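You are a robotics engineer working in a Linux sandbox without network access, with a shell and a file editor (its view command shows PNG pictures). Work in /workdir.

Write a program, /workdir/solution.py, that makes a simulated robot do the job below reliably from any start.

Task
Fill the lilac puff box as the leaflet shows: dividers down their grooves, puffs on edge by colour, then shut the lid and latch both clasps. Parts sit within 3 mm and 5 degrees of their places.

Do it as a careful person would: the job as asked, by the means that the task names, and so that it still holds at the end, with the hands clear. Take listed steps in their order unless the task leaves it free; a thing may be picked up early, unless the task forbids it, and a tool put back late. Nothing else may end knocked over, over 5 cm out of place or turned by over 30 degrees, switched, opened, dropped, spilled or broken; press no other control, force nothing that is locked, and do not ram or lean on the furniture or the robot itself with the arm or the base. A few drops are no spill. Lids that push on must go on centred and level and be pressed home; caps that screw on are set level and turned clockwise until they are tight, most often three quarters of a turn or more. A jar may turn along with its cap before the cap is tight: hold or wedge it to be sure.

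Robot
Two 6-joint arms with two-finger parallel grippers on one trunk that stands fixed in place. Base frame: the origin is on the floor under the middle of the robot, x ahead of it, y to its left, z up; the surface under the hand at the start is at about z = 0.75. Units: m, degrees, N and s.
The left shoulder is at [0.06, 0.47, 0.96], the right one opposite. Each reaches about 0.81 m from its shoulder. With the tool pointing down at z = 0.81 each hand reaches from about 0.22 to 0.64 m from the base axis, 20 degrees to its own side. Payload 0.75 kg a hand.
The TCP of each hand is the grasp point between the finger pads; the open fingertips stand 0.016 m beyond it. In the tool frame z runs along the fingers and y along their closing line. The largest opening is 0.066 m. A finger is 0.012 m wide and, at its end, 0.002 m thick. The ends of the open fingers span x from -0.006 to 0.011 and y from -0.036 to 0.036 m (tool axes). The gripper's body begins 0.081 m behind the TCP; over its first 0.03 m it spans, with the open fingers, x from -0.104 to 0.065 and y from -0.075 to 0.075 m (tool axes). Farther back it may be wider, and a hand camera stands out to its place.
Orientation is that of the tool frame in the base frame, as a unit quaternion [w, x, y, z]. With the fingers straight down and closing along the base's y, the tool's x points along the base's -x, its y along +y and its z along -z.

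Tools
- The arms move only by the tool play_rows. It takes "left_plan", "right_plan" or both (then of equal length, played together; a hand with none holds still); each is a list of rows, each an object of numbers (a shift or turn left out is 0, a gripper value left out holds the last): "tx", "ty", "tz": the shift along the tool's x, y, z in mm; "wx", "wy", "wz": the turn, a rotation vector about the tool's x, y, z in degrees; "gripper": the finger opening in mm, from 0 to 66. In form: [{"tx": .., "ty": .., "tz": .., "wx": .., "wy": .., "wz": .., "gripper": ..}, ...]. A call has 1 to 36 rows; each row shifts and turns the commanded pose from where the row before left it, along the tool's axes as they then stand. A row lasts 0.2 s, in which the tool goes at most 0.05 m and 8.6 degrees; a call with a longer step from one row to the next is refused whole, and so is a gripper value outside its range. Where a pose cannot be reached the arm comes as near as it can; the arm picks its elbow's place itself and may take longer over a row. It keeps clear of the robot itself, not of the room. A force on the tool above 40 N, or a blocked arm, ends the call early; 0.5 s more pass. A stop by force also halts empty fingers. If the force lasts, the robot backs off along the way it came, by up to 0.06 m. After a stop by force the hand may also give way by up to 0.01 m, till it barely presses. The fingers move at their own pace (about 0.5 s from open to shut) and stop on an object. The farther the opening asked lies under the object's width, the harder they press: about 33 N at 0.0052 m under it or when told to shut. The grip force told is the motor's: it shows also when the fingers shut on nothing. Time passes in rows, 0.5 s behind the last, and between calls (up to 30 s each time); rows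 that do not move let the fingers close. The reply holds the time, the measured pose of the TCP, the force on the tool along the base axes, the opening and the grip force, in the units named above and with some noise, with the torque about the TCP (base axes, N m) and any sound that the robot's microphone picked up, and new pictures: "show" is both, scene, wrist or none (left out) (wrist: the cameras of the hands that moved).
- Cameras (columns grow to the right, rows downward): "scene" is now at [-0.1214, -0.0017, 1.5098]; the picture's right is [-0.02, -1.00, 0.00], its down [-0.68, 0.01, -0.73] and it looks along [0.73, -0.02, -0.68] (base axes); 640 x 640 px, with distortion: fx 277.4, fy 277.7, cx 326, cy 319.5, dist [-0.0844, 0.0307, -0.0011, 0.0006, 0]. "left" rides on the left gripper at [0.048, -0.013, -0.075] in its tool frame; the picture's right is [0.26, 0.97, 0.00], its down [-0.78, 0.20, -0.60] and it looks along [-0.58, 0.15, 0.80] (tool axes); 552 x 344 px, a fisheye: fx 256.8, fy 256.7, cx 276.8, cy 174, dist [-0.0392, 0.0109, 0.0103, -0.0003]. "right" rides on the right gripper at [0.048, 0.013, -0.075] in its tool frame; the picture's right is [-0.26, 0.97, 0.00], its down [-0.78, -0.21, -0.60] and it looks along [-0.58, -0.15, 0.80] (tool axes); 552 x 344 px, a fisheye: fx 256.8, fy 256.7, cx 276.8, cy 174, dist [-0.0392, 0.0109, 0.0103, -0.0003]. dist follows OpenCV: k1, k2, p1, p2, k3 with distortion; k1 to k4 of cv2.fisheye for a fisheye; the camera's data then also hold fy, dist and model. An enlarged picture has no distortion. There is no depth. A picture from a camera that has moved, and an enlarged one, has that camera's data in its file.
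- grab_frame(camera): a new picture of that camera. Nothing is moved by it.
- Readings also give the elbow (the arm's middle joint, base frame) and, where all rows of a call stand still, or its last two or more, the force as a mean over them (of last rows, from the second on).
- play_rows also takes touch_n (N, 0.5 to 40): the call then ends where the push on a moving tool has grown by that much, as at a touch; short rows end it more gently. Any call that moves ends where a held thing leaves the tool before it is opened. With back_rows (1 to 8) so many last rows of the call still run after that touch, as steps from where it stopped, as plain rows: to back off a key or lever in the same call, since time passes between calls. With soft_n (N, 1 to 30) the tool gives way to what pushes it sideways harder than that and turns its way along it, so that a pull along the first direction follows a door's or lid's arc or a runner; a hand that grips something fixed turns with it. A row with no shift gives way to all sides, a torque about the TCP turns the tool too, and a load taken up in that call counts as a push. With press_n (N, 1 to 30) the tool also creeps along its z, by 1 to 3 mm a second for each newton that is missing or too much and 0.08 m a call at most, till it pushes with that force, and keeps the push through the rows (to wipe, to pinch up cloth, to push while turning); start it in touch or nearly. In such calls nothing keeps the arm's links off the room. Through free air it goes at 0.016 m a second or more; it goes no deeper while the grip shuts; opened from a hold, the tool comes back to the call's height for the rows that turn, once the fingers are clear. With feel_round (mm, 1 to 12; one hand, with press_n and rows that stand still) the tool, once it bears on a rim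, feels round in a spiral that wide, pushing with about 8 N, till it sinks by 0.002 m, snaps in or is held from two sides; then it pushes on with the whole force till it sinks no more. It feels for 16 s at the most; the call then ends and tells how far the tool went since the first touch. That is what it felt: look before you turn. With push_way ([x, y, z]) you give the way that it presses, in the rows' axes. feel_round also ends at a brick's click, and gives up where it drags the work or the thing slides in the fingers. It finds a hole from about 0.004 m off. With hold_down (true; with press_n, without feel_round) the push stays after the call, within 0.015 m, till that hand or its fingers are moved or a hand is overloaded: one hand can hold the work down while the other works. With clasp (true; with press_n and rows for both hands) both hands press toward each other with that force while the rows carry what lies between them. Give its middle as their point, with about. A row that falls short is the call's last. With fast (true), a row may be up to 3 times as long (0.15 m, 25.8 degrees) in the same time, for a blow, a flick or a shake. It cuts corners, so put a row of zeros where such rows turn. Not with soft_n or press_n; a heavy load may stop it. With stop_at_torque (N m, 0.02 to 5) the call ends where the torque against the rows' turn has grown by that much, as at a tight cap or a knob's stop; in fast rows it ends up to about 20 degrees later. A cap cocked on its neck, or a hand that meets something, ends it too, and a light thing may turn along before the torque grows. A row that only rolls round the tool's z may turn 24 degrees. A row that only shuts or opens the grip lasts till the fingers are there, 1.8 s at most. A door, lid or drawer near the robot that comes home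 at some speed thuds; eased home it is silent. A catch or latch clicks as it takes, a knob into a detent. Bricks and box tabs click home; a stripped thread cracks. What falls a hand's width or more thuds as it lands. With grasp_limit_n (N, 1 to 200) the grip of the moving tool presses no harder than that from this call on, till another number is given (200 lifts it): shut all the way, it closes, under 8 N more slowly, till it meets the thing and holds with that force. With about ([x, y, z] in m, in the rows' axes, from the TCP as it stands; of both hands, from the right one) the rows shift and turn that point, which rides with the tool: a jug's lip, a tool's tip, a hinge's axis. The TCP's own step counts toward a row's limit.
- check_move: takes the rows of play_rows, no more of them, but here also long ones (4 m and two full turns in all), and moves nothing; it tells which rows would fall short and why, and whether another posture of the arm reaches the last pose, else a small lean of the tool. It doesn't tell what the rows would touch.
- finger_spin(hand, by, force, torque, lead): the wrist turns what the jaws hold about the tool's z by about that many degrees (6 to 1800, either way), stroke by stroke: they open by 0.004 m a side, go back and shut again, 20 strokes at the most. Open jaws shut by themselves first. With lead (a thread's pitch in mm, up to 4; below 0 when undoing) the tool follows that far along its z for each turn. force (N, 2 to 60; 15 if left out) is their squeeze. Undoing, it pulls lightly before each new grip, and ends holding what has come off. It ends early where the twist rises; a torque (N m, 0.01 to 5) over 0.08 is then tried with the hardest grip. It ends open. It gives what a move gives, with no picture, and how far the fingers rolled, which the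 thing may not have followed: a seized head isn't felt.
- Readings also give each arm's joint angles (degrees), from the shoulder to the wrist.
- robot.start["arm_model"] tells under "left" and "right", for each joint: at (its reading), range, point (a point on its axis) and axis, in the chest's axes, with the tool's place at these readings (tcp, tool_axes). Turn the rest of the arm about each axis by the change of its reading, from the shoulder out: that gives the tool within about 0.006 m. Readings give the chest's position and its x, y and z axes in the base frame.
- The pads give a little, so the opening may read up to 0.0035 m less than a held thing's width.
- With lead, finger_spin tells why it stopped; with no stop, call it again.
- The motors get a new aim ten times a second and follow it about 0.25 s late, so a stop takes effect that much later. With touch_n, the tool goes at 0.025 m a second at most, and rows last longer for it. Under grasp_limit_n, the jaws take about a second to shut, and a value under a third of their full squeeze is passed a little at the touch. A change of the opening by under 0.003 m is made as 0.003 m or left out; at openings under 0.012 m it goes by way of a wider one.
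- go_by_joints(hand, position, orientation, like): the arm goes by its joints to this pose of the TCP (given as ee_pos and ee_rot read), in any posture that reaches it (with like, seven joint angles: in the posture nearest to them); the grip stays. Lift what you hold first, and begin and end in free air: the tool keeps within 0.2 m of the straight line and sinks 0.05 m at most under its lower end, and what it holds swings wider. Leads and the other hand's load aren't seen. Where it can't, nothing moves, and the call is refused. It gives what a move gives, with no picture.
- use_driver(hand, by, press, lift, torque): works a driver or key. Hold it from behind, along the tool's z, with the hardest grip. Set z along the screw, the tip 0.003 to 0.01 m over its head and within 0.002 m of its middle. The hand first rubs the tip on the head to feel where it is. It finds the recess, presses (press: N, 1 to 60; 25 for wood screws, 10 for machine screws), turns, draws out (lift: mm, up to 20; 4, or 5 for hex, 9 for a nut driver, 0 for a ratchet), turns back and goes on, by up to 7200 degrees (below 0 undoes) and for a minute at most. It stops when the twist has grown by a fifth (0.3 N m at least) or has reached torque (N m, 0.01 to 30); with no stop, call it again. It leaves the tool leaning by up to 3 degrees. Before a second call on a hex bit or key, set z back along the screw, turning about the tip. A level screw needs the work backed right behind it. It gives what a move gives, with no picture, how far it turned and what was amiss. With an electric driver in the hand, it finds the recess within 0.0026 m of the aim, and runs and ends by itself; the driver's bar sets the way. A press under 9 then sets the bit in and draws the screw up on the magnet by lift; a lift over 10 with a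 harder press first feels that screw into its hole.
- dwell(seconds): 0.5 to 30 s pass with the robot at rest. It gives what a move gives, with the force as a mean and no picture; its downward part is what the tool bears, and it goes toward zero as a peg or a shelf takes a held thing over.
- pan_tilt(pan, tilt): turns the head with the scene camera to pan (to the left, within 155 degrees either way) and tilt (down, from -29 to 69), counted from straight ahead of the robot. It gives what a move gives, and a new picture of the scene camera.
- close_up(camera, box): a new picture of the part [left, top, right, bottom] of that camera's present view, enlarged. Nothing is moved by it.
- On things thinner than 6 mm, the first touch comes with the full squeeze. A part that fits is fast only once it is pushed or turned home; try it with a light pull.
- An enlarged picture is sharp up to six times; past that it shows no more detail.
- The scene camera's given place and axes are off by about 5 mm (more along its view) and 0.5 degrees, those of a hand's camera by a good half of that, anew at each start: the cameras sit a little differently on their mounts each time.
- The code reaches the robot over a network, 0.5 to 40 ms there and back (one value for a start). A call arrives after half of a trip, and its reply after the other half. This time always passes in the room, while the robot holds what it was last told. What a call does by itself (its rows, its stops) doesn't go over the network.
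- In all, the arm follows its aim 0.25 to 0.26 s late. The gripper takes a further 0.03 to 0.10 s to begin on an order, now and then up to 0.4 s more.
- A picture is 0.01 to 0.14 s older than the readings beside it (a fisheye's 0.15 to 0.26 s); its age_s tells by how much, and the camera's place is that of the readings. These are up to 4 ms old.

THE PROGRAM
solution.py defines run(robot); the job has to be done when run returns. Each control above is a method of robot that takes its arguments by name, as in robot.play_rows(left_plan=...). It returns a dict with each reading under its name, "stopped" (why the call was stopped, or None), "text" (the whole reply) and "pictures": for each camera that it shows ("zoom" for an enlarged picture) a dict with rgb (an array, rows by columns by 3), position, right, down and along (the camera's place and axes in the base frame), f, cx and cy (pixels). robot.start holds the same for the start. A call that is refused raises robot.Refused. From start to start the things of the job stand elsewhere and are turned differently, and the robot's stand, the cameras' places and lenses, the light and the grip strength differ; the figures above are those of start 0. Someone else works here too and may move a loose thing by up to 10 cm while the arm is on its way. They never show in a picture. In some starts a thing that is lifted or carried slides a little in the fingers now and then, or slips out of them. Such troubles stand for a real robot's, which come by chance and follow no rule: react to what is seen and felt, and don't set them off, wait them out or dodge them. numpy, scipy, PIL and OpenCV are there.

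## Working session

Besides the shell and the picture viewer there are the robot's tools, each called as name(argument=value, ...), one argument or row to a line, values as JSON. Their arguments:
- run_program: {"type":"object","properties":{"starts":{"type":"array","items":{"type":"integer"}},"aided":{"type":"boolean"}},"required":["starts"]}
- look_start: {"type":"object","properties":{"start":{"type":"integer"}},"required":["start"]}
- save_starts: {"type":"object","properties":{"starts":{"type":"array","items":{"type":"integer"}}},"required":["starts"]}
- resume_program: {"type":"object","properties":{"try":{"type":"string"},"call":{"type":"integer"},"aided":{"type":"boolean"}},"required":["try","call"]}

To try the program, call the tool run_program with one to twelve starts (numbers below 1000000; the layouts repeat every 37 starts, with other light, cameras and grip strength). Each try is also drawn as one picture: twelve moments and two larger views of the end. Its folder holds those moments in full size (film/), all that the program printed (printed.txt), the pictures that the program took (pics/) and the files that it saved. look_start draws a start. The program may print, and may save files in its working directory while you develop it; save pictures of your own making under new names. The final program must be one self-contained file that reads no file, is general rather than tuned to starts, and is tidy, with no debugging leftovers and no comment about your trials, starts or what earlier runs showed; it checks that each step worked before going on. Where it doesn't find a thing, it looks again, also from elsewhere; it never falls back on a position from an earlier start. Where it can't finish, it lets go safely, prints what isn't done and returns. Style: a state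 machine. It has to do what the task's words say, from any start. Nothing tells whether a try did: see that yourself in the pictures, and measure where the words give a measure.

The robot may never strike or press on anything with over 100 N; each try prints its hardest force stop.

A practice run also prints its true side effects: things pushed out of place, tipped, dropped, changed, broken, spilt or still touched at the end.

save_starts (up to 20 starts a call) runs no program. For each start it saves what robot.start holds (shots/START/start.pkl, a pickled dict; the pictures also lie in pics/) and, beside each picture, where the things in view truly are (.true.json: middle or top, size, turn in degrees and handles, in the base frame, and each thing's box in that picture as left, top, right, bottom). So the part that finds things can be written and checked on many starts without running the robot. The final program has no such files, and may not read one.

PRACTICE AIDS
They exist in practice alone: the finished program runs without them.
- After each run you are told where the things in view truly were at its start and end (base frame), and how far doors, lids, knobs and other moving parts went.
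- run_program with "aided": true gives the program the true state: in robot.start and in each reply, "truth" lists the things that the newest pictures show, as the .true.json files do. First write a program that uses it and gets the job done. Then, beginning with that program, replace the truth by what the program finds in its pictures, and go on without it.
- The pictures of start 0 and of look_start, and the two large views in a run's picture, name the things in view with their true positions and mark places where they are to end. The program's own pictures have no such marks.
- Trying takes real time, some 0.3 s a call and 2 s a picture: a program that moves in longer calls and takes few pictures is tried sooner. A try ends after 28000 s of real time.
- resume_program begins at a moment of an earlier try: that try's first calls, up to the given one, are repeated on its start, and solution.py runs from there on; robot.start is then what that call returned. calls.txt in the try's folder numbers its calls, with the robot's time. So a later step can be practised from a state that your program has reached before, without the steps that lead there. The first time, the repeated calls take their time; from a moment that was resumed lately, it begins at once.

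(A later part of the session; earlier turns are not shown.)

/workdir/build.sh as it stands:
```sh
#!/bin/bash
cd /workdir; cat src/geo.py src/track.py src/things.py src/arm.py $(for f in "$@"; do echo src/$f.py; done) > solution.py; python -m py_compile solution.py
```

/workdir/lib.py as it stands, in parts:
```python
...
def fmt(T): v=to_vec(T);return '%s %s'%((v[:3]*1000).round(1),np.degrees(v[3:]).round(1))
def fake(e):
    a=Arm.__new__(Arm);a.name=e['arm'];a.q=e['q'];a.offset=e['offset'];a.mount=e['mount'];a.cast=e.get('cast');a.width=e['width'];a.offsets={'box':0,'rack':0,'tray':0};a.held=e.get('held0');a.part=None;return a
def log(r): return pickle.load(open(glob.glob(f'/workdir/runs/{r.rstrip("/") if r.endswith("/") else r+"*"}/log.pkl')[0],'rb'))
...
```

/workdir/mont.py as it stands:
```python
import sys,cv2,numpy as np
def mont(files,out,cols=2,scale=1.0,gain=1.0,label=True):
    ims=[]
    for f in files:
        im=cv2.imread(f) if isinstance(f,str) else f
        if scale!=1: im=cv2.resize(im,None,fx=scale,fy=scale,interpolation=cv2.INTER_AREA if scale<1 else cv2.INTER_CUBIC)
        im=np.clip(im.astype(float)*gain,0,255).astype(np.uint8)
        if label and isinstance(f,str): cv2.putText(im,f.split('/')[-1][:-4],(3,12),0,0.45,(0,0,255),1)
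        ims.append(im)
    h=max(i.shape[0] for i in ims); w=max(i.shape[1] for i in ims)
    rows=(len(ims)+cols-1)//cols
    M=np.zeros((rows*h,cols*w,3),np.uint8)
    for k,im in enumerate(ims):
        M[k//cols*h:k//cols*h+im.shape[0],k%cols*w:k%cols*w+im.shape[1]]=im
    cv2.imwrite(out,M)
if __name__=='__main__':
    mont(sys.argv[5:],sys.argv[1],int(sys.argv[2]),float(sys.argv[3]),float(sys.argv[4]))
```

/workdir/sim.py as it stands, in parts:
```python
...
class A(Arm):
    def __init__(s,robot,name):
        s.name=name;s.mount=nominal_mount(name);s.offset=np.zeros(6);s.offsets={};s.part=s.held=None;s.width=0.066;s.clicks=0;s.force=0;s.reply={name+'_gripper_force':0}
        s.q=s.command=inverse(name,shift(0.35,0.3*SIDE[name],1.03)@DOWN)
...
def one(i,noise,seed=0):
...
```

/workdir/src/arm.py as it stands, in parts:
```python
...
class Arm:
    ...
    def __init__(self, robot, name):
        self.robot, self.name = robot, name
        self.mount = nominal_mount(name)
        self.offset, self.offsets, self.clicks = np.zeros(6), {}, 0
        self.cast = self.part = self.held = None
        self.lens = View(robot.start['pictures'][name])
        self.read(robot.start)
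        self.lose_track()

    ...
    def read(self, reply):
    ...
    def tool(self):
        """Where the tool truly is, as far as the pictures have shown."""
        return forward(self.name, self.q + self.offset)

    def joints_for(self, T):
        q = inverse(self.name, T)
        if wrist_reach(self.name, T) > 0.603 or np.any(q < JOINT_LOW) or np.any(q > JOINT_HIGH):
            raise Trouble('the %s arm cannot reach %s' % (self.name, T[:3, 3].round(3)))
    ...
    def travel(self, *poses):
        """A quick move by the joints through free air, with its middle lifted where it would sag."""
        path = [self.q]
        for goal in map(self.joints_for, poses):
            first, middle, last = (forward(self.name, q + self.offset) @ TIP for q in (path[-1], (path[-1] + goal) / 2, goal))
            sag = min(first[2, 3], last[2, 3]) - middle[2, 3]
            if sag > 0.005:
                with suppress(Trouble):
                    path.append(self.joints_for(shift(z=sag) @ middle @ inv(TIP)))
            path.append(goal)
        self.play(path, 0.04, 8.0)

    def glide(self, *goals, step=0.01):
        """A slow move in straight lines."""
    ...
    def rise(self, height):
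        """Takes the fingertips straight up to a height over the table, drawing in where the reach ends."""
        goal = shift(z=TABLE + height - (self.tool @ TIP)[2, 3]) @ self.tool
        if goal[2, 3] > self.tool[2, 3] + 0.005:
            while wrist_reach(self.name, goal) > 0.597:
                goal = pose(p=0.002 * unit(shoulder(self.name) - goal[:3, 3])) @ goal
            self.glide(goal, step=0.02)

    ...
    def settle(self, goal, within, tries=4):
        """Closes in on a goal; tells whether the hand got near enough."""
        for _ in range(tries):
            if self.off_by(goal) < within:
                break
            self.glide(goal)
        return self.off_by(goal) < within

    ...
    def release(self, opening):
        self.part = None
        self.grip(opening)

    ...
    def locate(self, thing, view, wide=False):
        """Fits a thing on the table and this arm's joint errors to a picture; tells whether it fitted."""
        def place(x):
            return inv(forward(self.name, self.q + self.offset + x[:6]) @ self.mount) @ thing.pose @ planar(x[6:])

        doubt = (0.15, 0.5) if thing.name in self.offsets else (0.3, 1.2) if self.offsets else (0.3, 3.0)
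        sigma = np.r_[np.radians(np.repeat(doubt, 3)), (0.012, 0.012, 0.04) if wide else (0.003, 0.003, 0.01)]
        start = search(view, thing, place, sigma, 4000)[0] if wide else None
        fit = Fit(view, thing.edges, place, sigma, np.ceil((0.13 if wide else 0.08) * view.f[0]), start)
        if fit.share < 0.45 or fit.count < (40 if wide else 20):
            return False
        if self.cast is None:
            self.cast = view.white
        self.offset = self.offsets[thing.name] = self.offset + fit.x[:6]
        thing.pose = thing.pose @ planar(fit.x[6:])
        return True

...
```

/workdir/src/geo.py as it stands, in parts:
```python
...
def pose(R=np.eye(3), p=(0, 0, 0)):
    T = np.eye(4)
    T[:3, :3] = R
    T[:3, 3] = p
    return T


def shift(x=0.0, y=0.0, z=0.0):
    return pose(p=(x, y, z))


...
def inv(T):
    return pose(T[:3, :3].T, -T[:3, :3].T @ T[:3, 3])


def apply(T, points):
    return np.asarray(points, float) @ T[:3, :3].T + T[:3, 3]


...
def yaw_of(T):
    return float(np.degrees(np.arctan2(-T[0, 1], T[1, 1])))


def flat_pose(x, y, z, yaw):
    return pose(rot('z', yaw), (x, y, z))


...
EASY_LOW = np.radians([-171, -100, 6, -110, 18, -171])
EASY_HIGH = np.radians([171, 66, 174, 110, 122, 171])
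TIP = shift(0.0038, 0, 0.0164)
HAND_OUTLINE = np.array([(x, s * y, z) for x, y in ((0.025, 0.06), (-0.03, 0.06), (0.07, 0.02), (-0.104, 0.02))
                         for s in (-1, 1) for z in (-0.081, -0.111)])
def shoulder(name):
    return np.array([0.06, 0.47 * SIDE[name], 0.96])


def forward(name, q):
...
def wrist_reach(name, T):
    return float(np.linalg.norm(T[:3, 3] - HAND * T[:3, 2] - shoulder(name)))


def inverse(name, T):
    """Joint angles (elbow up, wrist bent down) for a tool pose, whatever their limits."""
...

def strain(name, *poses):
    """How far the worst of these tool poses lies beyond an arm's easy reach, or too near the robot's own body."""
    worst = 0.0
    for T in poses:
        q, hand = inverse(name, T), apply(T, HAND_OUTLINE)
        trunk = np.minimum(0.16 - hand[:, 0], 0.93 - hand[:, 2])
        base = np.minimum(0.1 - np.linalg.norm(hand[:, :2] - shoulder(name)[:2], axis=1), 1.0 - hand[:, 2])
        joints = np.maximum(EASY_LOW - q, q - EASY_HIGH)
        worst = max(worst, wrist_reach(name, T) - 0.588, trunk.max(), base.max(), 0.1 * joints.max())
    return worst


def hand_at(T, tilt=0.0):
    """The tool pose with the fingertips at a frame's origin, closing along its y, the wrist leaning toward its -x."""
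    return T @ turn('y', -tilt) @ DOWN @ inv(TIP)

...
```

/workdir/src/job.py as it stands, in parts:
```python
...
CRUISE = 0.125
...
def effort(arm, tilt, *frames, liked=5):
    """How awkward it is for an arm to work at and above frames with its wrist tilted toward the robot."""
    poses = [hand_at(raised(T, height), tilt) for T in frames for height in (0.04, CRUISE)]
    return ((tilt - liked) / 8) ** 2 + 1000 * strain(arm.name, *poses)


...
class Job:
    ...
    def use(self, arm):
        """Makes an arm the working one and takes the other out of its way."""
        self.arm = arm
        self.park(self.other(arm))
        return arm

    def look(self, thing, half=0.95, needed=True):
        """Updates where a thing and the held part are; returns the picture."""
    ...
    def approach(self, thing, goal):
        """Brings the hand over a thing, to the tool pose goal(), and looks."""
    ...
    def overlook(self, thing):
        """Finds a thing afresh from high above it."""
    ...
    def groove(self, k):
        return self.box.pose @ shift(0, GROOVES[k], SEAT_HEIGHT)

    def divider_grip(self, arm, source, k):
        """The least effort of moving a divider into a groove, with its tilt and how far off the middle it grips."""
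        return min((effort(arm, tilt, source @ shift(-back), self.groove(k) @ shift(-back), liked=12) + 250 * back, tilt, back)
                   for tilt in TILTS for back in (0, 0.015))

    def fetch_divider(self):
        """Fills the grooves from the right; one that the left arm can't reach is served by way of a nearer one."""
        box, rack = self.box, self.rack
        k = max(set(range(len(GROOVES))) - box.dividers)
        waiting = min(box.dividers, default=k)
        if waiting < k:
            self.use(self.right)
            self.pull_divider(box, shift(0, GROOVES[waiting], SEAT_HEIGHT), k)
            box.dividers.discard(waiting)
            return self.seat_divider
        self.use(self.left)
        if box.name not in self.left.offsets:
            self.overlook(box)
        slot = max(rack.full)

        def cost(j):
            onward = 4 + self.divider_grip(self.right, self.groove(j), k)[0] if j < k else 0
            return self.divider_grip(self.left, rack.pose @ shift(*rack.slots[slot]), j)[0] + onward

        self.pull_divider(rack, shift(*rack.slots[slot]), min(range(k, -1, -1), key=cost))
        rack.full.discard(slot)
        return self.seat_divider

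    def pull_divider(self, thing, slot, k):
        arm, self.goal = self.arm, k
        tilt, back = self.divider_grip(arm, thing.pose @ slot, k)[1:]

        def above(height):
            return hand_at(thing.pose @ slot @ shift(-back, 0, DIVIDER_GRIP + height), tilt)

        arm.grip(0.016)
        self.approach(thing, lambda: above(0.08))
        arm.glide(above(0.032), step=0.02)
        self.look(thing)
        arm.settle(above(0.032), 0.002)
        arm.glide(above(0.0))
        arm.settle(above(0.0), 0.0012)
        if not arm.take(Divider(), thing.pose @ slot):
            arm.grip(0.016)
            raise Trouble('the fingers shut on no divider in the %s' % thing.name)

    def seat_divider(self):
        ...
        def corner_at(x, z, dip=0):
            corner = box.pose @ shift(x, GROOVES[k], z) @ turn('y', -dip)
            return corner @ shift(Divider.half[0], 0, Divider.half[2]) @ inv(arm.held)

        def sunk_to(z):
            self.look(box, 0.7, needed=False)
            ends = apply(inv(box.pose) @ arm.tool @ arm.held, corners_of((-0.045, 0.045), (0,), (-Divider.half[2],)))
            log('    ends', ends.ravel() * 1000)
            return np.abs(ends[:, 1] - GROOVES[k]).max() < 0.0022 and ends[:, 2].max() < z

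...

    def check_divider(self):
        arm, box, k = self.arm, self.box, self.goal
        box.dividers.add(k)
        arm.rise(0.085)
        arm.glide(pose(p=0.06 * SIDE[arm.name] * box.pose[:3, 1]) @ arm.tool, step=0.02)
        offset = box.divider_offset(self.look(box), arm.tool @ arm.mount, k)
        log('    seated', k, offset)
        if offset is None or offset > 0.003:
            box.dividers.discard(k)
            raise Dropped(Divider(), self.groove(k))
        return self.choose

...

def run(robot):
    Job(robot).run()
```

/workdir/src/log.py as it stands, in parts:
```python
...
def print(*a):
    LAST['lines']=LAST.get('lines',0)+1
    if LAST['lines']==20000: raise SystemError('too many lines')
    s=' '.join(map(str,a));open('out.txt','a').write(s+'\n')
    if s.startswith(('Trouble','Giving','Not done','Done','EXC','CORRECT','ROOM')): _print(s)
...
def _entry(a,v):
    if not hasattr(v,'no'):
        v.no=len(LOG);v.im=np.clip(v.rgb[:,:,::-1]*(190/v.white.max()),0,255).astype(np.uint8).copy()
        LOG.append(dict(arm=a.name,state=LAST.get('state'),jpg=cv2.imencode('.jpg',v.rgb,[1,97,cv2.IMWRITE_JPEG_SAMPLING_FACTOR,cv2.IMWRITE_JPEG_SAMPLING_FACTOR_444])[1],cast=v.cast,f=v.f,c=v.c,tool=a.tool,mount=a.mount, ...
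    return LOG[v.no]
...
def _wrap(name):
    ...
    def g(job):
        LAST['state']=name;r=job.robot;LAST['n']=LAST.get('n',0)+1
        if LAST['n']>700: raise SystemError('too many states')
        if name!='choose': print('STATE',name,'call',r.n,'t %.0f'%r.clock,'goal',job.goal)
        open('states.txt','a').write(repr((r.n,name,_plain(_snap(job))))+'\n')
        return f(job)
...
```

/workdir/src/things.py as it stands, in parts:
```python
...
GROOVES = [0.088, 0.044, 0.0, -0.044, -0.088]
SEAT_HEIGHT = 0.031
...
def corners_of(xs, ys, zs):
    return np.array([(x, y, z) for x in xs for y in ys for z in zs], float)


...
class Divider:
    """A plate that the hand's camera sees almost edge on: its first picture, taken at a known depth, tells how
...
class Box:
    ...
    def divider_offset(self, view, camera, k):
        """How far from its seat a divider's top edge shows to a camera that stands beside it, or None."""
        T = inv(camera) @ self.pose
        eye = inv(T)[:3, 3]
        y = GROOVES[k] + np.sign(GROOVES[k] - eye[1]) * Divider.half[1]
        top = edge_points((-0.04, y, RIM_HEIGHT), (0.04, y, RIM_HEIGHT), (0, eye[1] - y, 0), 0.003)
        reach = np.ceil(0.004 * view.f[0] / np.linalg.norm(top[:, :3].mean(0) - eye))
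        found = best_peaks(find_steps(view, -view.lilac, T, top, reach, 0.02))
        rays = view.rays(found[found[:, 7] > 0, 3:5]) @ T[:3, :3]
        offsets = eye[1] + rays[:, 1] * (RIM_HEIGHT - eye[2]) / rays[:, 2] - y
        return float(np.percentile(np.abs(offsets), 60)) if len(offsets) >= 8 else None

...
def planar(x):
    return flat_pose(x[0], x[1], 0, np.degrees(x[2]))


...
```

```bash
cd /workdir && for s in 35 18 0 1; do echo == $s; sed -n '/STATE latch/,/STATE finish/p' runs/030_start$s/out.txt | grep "^     [56]\|front\|heard\|LATCH" | cut -c1-60 | head -$([ $s = 35 ] && echo 20 || echo 24) | tr '\n' '|' | sed 's/  */ /g'; echo; done; python mont.py v/a.jpg 3 0.85 1 runs/030_start35/d16{4,5,6}.jpg runs/030_start18/d16{5,6,7}.jpg; cat src/x7.py
```

```text
== 35
LATCH 0 left 10 1.0| front 0.0731842533653287| 62 0.0659 13.1 [-8.29 11.56 25.25]| 59 0.0655 20.8 [-8.56 10.68 23.21]| 56 0.0655 32.5 [-7.76 9.84 22.17]| 53 0.0652 31.8 [-6.64 8.42 21.64]| 50 0.0652 31.5 [-5.63 7.13 21.12]| front 0.06563612851104728|LATCH 0 left 10 1.0| front 0.06551385234917542| 62 0.0659 13.3 [-8.69 10.45 27.17]| 59 0.0655 31.6 [-9.2 10.68 24.77]| 56 0.0655 30.9 [-7.69 9.16 23.75]| 53 0.0655 31.1 [-6.36 7.83 23.47]| 50 0.0652 30.9 [-5.5 6.6 23.25]| front 0.0657924566053462|LATCH 0 left 10 1.0| front 0.06554220487735402| 62 0.0659 14.1 [-13.19 16.51 31.22]| 59 0.0652 19.7 [-11.15 15.49 30.64]|
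== 18
LATCH 0 right 20 2.0| front 0.0743000040148565| 62 0.0655 11.6 [ -5.59 -16.48 22.66]| 59 0.0653 19.0 [ -3.61 -11.98 20.41]| 56 0.0652 30.0 [-1.7 -6.01 19.14]| 53 0.065 28.9 [-1.42 -4.95 18.81]| 50 0.0648 28.6 [-1.13 -4.33 18.69]| front 0.06612501086848195|LATCH 0 right 10 1.0| front 0.0649743311656854| 62 0.0652 8.9 [ -6.17 -16.45 24.37]| 59 0.0648 16.5 [ -4.56 -13.06 22.9 ]| 56 0.0641 28.7 [ -3.95 -11.57 22.52]| 53 0.0641 28.1 [-3.27 -9.84 22.02]| 50 0.0641 28.3 [-2.81 -8.18 21.67]| front 0.06597578862316643|LATCH 0 right 10 1.0| front 0.06554957633682432| 62 0.0646 7.8 [ -4.04 -12.19 22.93]| 59 0.0641 14.8 [-2.47 -5.75 23.4 ]| 56 0.0637 28.8 [ -5.1 -12.98 21.16]| 53 0.0637 29.3 [ -4.29 -10.66 20.76]| 50 0.0637 29.0 [-3.55 -8.42 20.74]| front 0.0666744159807824|
== 0
LATCH 0 left 10 1.0| front 0.07403789685597144| heard click| 62 0.0637 4.8 [-6.67 7.27 25.87]| front 0.062012024343311295|LATCH 1 right 10 1.0| front 0.074695923675346| 62 0.0646 8.9 [-6.67 -9.02 26.6 ]| 59 0.063 12.7 [ -7.46 -11.48 25.36]| 56 0.0582 7.1 [-5.7 -7.53 25.11]| 53 0.058 15.2 [-4.05 -4.75 25. ]| 50 0.0564 20.2 [-5.73 -9.05 22.53]| heard click| front 0.06196900052882046|
== 1
LATCH 0 left 10 1.0| front 0.07334372754685091| heard click| 62 0.064 6.2 [-8.05 8.67 26.16]| front 0.06211523996405826|LATCH 1 right 10 1.0| front 0.07737068893702748| 62 0.0656 13.0 [-7.26 -7.62 24.75]| heard click| 59 0.0627 13.0 [-6.43 -6.95 24.74]| front 0.06365774469749816|

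def angle(a,box,y,v):
    o=[]
    for g in(0,25,50,75):
        T=a.spot(Clasp(),box.pose@Clasp.hinge(y)@turn('y',g),v,np.r_[.001,.001,.0007,.005,.2,.005]);f=a.fit
        o.append('%.0f(%.2f)'%(g+np.degrees(f.x[4]),f.share))
    print('   clasp',*o)
def latch(A,O,box,y,force):
    n=A.name
    F=lambda:box.pose@shift(0,y,0)
    def G(x,z,w,al=21): return F()@shift(x/1000,0,z/1000)@turn('y',-al)@shift(-w/2000)@turn('z',-90*SIDE[n])@turn('y',-10)@DOWN@inv(TIP)
    look=lambda t:plain(t,O,zoom_at(O,apply(F(),[-0.04,0,0.058]),0.05),box.pose)
    A.grip(0.066,grasp_limit_n=200)
    A.travel(G(-8,140,66));angle(A,box,y,see('high',A,box))
    A.travel(G(-8,100,66));angle(A,box,y,see('over',A,box))
    A.glide(G(-6,85,66));tell('85',A,box);look('85')
    A.glide(G(-7,75,66));tell('75',A,box);look('75');angle(A,box,y,see('75',A,box))
    way=A.tool[:3,:3].T@[0,0,-1]
    A.read(A.robot.play_rows(**{n+'_plan':[{'tx':0.}]*10},press_n=force,push_way=list(way)));tell('press',A,box);look('press')
    for w in(62,59,56,53,50,45):
        A.grip(w/1000);tell(w,A,box);print(A.width,A.reply[n+'_gripper_force']);look(str(w))
        if 'click' in str(A.reply.get('heard')):break
    angle(A,box,y,see('shut',A,box))
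    A.grip(0.066);A.lose_track();tell('open',A,box)
    A.glide(shift(z=0.03)@A.tool);A.travel(G(-8,140,66));angle(A,box,y,see('high',A,box))
    A.travel(aim(apply(F(),[-0.03,0,0.12]),yaw_of(box.pose),35));angle(A,box,y,see('front',A,box))
def main(robot):
    L,R,box,rack,tray=restore(robot,S);box.dividers=set();box.lid=0
    box.pose=flat_pose(0.3836,0.033,0.75,-6.0)
    B=lambda x,y,z:apply(box.pose,np.array([x,y,z])/1000)
    yaw=yaw_of(box.pose)
    see('box',L,box)
    R.travel(shift(z=0.08)@R.tool,aim(B(-20,-75,130),yaw+20,35));see('box',R,box)
    R.travel(aim(B(-130,-120,130),yaw+60,55),aim(B(-130,-110,90),yaw+65,55))
    latch(L,R,box,0.075,15)
    L.travel(shift(z=0.06)@L.tool,shift(0.28,0.4,1.0)@DOWN)
    R.travel(shift(z=0.08)@R.tool)
    L.travel(aim(B(-130,140,130),yaw-60,55),aim(B(-130,110,90),yaw-65,55))
    latch(R,L,box,-0.075,15)
    head(L,B(0,0,50),0.2)
    dump(L,R,box,rack,tray)
```

View /workdir/v/a.jpg

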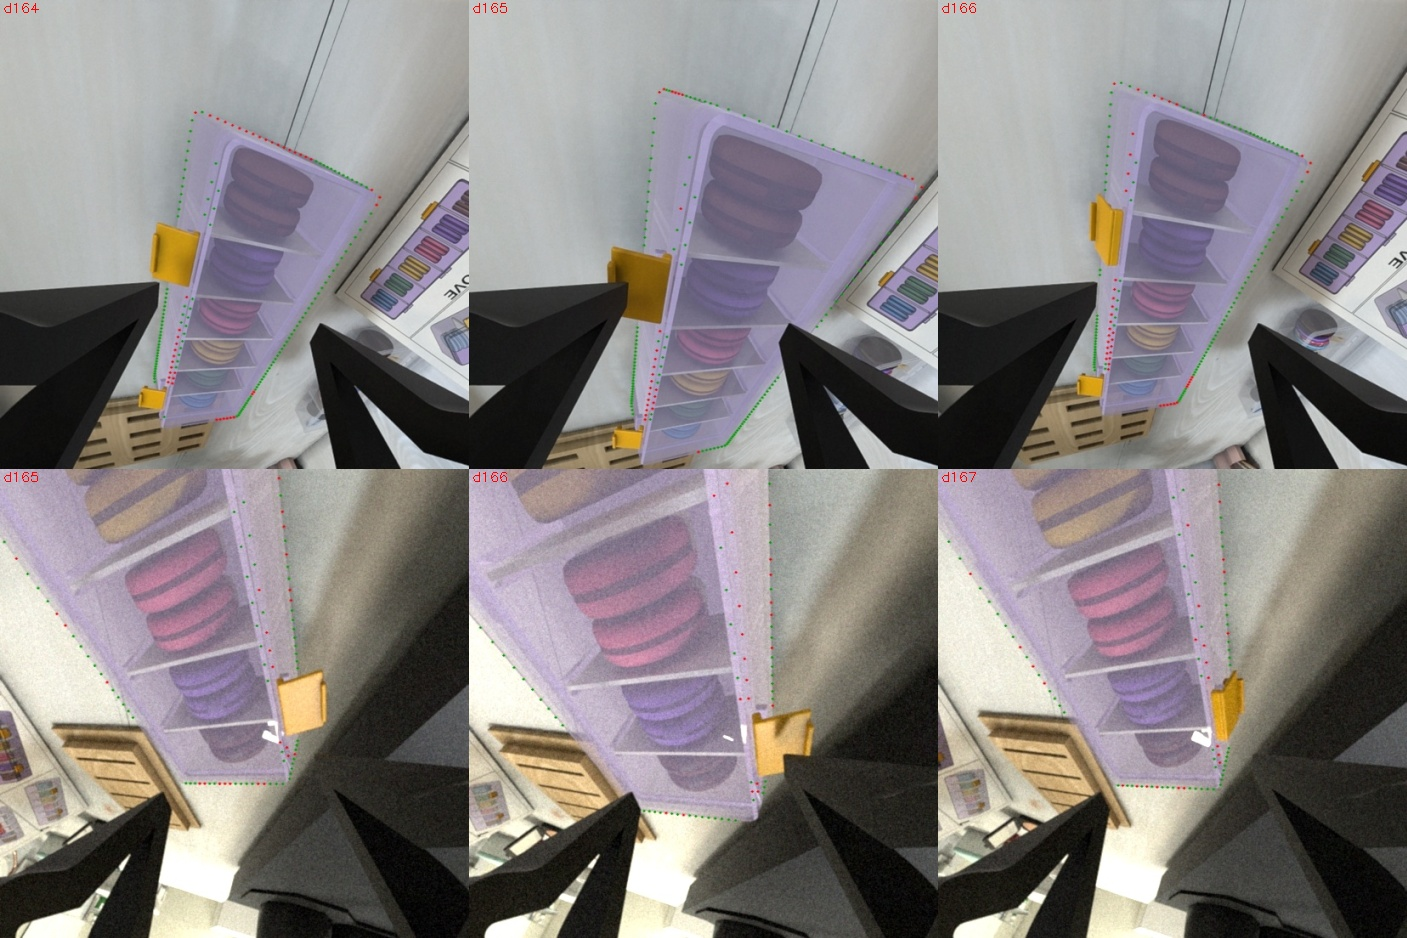

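```bash
cd /workdir && cat > stats2.py <<'E'
import re,sys,glob,numpy as np
np.set_printoptions(precision=1,suppress=True,linewidth=200)
num=lambda s:np.array([float(x) for x in re.findall(r'-?\d+\.?\d*',s)])
for f in sorted(sum([glob.glob(f'runs/{a}*/out.txt') for a in sys.argv[1:]],[])):
    M={};T={};n=0
    for l in open(f):
        if l.startswith('SEEN') and 'False' not in l: p=l.split(None,3);M[int(p[2])]=(p[1],num(p[3])[:2])
        if l.startswith('TRUE P'): v=num(l);T[int(v[0])]=v[1:3]
        n+=l.startswith('LATCH')
    ks=sorted(k for k in M if k in T and np.hypot(*T[k])<8)
    if len(ks)>5: d=np.array([T[k]-M[k][1] for k in ks]);print(f[5:-8],'latches',n,''.join(M[k][0][0] for k in ks),'\n   dx',d[:,0],'dy',d[:,1])
E
python stats2.py 030
```

```text
030_start0 latches 2 llllllrrrr 
   dx [ 0.5 -0.5 -0.1  0.7 -0.3 -0.1  0.6  0.2  0.6  0.4] dy [ 0.3  0.2  0.5  0.7  0.3  1.  -0.2 -0.4 -0.9 -1. ]
030_start1 latches 2 llllllllrr 
   dx [-0.2 -0.1 -0.2 -0.5  0.1 -0.1 -0.9 -0.3 -0.2 -0.4] dy [-0.3  0.2  0.3  0.1  0.  -0.2  0.  -0.3 -0.5 -0.5]
030_start13 latches 2 llllrrrrr 
   dx [-0.6 -0.9 -1.7 -1.2 -0.8 -2.5 -1.4 -2.8 -3. ] dy [ 0.   0.7  0.9 -0.1  1.  -0.3  0.4  0.3 -0.5]
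030_start14 latches 2 llllllllll 
   dx [-0.2 -0.8 -0.4 -0.5 -0.6 -0.1 -1.2 -0.6 -0.6 -0.1] dy [ 0.5  0.6  0.4  0.6  0.5  1.   0.  -0.5  0.1 -0.4]
030_start18 latches 5 llrrrrrrrr 
   dx [-2.2 -1.  -0.3 -0.8  0.1 -0.4 -1.2 -0.9 -0.9 -0.9] dy [ 0.3  0.7  0.4  0.   0.6 -0.3 -1.2 -1.7 -1.7 -1.6]
030_start26 latches 2 rrrrrrrrrr 
   dx [-2.  -2.1 -0.7 -1.  -1.5 -1.3 -0.6 -0.2 -1.  -1. ] dy [ 0.6  0.3  0.6  0.9 -0.2  0.3  0.   0.3 -0.8 -0.8]
030_start35 latches 5 llrrrrrrrr 
   dx [-3.3 -3.3 -2.7 -2.4 -1.5 -1.4 -0.9 -0.3 -0.9 -0.7] dy [-0.1 -0.1  0.2  0.  -0.5  0.2 -1.2 -1.  -1.7 -1.2]
030_start5 latches 2 llllllllll 
   dx [-1.6 -1.3 -0.7 -1.4 -0.8 -0.2 -1.3 -1.5 -1.3 -1.3] dy [ 1.   0.4  0.9  0.   0.2 -0.2 -0.1  0.7 -0.3 -0.4]
```

```bash
cd /workdir
python - <<'E'
import re
p='src/geo.py';s=open(p).read()
old=s[s.index("def strain(name"):s.index("def hand_at")]
s=s.replace(old,'''def strain_of(name, T):
    """How far a tool pose lies beyond an arm's easy reach, or too near the robot's own body."""
    q, hand = inverse(name, T), apply(T, HAND_OUTLINE)
    trunk = np.minimum(0.16 - hand[:, 0], 0.93 - hand[:, 2])
    turret = np.minimum(0.1 - np.linalg.norm(hand[:, :2] - shoulder(name)[:2], axis=1), 1.0 - hand[:, 2])
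    joints = np.maximum(EASY_LOW - q, q - EASY_HIGH)
    return max(0.0, wrist_reach(name, T) - 0.588, trunk.max(), turret.max(), 0.1 * joints.max())


''')
open(p,'w').write(s)
p='src/arm.py';s=open(p).read()
s=s.replace("self.offset, self.offsets, self.clicks = np.zeros(6), {}, 0","self.base, self.offset, self.offsets, self.clicks = np.eye(4), np.zeros(6), {}, 0")
s=s.replace('''        return forward(self.name, self.q + self.offset)

    def joints_for(self, T):
        q = inverse(self.name, T)
        if wrist_reach(self.name, T) > 0.603 or''','''        return self.tool_at(self.q)

    def tool_at(self, q):
        return self.base @ forward(self.name, q + self.offset)

    def reach(self, T):
        return wrist_reach(self.name, inv(self.base) @ T)

    def strain(self, *poses):
        return max(strain_of(self.name, inv(self.base) @ T) for T in poses)

    def joints_for(self, T):
        q = inverse(self.name, inv(self.base) @ T)
        if self.reach(T) > 0.603 or''')
s=s.replace("(forward(self.name, q + self.offset) @ TIP for q","(self.tool_at(q) @ TIP for q")
s=s.replace("while wrist_reach(self.name, goal) > 0.597","while self.reach(goal) > 0.597")
s=s.replace('''        """Fits a thing on the table and this arm's joint errors to a picture; tells whether it fitted."""
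        def place(x):
            return inv(forward(self.name, self.q + self.offset + x[:6]) @ self.mount) @ thing.pose @ planar(x[6:])
''','''        """Fits a thing on the table and this arm's joint errors to a picture; tells whether it fitted.
        The errors turn the hand by some degrees, but hardly shift it: at first sight the base takes up that shift."""
        def base(x):
            return self.base if self.offsets else pose(p=(self.tool - self.tool_at(self.q + x[:6]))[:3, 3] * [1, 1, 0])

        def place(x):
            return inv(base(x) @ forward(self.name, self.q + self.offset + x[:6]) @ self.mount) @ thing.pose @ planar(x[6:])
''')
s=s.replace("        self.offset = self.offsets[thing.name] = self.offset + fit.x[:6]\n","        self.base = base(fit.x)\n        self.offset = self.offsets[thing.name] = self.offset + fit.x[:6]\n")
s=s.replace("if fit.share < 0.45 or fit.count < (40 if wide else 20):","if fit.share < (0.45 if wide else 0.38) or fit.count < (40 if wide else 20):")
open(p,'w').write(s)
p='src/job.py';s=open(p).read()
s=s.replace("strain(arm.name, ","arm.strain(")
old=s[s.index("    def fetch_divider(self):"):s.index("    def pull_divider")]
s=s.replace(old,'''    def fetch_divider(self):
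        """Fills the grooves from the right; one that the left arm can't reach well is served by way of a nearer one."""
        box, rack = self.box, self.rack
        k = max(set(range(len(GROOVES))) - box.dividers)
        if box.name not in self.left.offsets:
            self.use(self.left)
            self.overlook(box)
        slot = max(rack.full)

        def cost(j):
            onward = 1 + self.divider_grip(self.right, self.groove(j), k)[0] if j < k else 0
            return onward + (j not in box.dividers) * (1 + self.divider_grip(self.left, rack.pose @ shift(*rack.slots[slot]), j)[0])

        j = min(range(k, -1, -1), key=cost)
        if j in box.dividers:
            self.use(self.right)
            self.pull_divider(box, shift(0, GROOVES[j], SEAT_HEIGHT), k)
            box.dividers.discard(j)
        else:
            self.use(self.left)
            self.pull_divider(rack, shift(*rack.slots[slot]), j)
            rack.full.discard(slot)
        return self.seat_divider

''')
old=s[s.index("        def sunk_to(z):"):s.index("    def check_divider")]
s=s.replace(old,'''        self.approach(box, lambda: corner_at(-0.042, 0.082, 7))
        arm.glide(corner_at(-0.0425, 0.063, 7))
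        self.look(box, 0.7)
        arm.settle(corner_at(-0.0425, 0.063, 7), 0.0009)
        arm.glide(corner_at(-0.0448, 0.056, 7), corner_at(-0.048, 0.0505, 7), step=0.003)
        arm.settle(corner_at(-0.0482, 0.0505, 7), 0.0018, 2)
        log('    drawn', fmt(inv(corner_at(-0.0482, 0.0505, 7) @ arm.held) @ arm.tool @ arm.held))
        arm.glide(corner_at(-0.0485, 0.045, 2.5), step=0.003)
        self.look(box, 0.7, needed=False)
        ends = apply(inv(self.groove(k)) @ arm.tool @ arm.held, corners_of((-0.045, 0.045), (0,), (-Divider.half[2],)))
        log('    ends', ends.ravel() * 1000)
        if np.abs(ends[:, 1]).max() < 0.0033 and ends[:, 2].max() < 0.054 - SEAT_HEIGHT:
            arm.glide(corner_at(-0.0465, 0.035), corner_at(-0.0452, 0.008), step=0.008)
            log('    depth', fmt(inv(self.groove(k)) @ arm.tool @ arm.held))
            if (inv(self.groove(k)) @ arm.tool @ arm.held)[2, 3] < 0.014:
                arm.release(0.012)
                return self.check_divider
        arm.rise(CRUISE)
        return self.seat_divider

''')
s=s.replace("offset > 0.003:","offset > 0.0034:")
open(p,'w').write(s)
p='src/things.py';s=open(p).read()
s=s.replace("reach = np.ceil(0.004 * view.f[0]","reach = np.ceil(0.0045 * view.f[0]")
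open(p,'w').write(s)
p='sim.py';s=open(p).read()
s=s.replace("s.name=name;s.mount","s.name=name;s.base=np.eye(4);s.mount")
open(p,'w').write(s)
p='lib.py';s=open(p).read()
s=s.replace("a.q=e['q'];","a.q=e['q'];a.base=e.get('base',np.eye(4));")
open(p,'w').write(s)
p='src/log.py';s=open(p).read()
s=s.replace("q=a.q,offset","q=a.q,base=a.base,offset")
s=s.replace("def run(robot):",'''def trace(robot,tag=''):
    if 'truth' not in LAST and 'truth' not in robot.start: return
    t=robot.grab_frame(camera='scene')['truth'];t=t['things'] if isinstance(t,dict) else t
    d=np.array([x['centre'] for x in t if x['name']=='divider']);b=[x for x in t if 'box' in x['name']]
    if not b: return print('TRACE',tag,'box hidden')
    b=b[0];B=flat_pose(*b['centre'][:2],0.781,b['yaw']+90)@shift(0.0021)
    P=np.array([x['centre'] for x in t if 'cushion' in x['name']]);o=''
    e=apply(inv(B),d) if len(d) else []
    if len(e)>2 and abs(e[:,0]).max()<0.005:
        B=B@flat_pose(0,0,0,-np.degrees(np.polyfit(e[:,1],e[:,0],1)[0]));P=apply(inv(B),P);P=P[np.argsort(-P[:,1])]
        o='div %.1f puffs %s mean %.1f'%(1000*e[:,0].mean(),' '.join('%.0f'%x for x in 1000*P[:,0]),1000*P[:,0].mean())
    print('TRACE',tag,'box',(np.array(b['centre'])*1000).round(),'%.1f'%yaw_of(B),'tilt',b['tilt'],o)
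def run(robot):''')
s=s.replace("        open('states.txt','a')","        if name in('shut_lid','latch','finish'): trace(r,name)\n        open('states.txt','a')")
open(p,'w').write(s)
E
grep -n "strain(" src/job.py | grep -v "arm.strain"; python sim.py 0 2>&1 | cut -c1-75 | grep -v '!!' | awk '{print $1,$2,$3,$4,$5,$6,$7,$8,$9,$10}' | grep -E "r[0-9]|l[234][0-9]"; grep -n "shut_lid" runs/030_start35/states.txt | cut -c1-60
```

```text
1 D3l20 D4r20 D3l20 D2l12 D1l12 D0l12 p1l4 p0l4 p3l4
3 D4l20 D3l12 D2l12 D1l12 D0l12 p1l4 p0l4 p3l4 p2l4
5 D4l20 D3l12 D2l12 D1l12 D0l12 p1l4 p0l4 p3l4 p2l4
6 D2l12 D4r12 D2l12 D3r12 D2l12 D1l12 D0l12 p1l4 p0l4
7 D1l12 D4r12 D1l12 D3r12 D2l20 D1l12 D0l12 p1l4 p0l4
8 D3l12 D4r12 D3l12 D2l12 D1l12 D0l12 p1l4 p0l4 p3l4
9 D1l12 D4r20 D1l12 D3r20 D1l12 D2r20 D1l12 D0l12 p1l4
10 D2l24 D4r28 D2l24 D3r28 D2l24 D1l12 D0l12 p1l4 p0l4
14 D3l20 D4r40 D3l20 D2l12 D1l12 D0l12 p1l4 p0l4 p3l4
17 D4l20 D3l12 D2l12 D1l12 D0l12 p1l4 p0l8 p3l4 p2l4
18 D3l12 D4r12 D3l12 D2l12 D1l12 D0l12 p1l4 p0l4 p2r20
23 D4l20 D3l12 D2l12 D1l12 D0l12 p1l4 p0l4 p3l4 p2l4
25 D4l20 D3l12 D2l12 D1l12 D0l12 p1l4 p0l4 p3l4 p2l8
26 D2l12 D4r12 D2l12 D3r12 D2l12 D1l12 D0l12 p0r20 p1r14
27 D2l20 D4r32 D2l20 D3r32 D2l20 D1l12 D0l12 p1l4 p0l4
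28 D1l12 D4r28 D1l12 D3r28 D1l12 D2l24 D0l12 p1l4 p0l4
30 D2l12 D4r12 D2l12 D3r12 D2l12 D1l12 D0l12 p1l4 p0l4
35 D1l12 D4r12 D1l12 D3r12 D1l12 D2r12 D1l12 D0l12 p1l4
94:(600, 'shut_lid', {'box': ('obj', 'Box', {'pose': ('nd', 
```

```bash
cd /workdir && ls && wc -l src/*.py && cat build.sh
```

```text
__pycache__
build.sh
dev.py
fitbox.py
fitfinger.py
fitfinger2.py
fitfinger3.py
fitpuff.py
fitwood.py
lib.py
mont.py
old
pics
reach.py
runs
shots
sim.py
solution.py
src
start0
stats.py
stats2.py
t1.py
t10.py
t11.py
t12.py
t13.py
t14.py
t15.py
t16.py
t17.py
t18.py
t19.py
t2.py
t20.py
t21.py
t22.py
t23.py
t24.py
t25.py
t26.py
t27.py
t28.py
t29.py
t3.py
t30.py
t31.py
t32.py
t33.py
t34.py
t35.py
t36.py
t4.py
t5.py
t6.py
t7.py
t8.py
t9.py
v
   291 src/arm.py
    63 src/dbg.py
    49 src/dev_arm.py
   248 src/geo.py
   635 src/job.py
    15 src/kin_test.py
   132 src/log.py
    15 src/p1.py
    13 src/p2.py
    16 src/p3.py
    23 src/p4.py
     2 src/s15.py
     2 src/s18.py
   352 src/things.py
   176 src/track.py
    42 src/x1.py
    26 src/x2.py
    58 src/x3.py
    66 src/x4.py
    77 src/x5.py
    22 src/x6.py
    41 src/x7.py
    52 src/x8.py
    15 src/y0.py
  2431 total
#!/bin/bash
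cd /workdir; cat src/geo.py src/track.py src/things.py src/arm.py $(for f in "$@"; do echo src/$f.py; done) > solution.py; python -m py_compile solution.py
```

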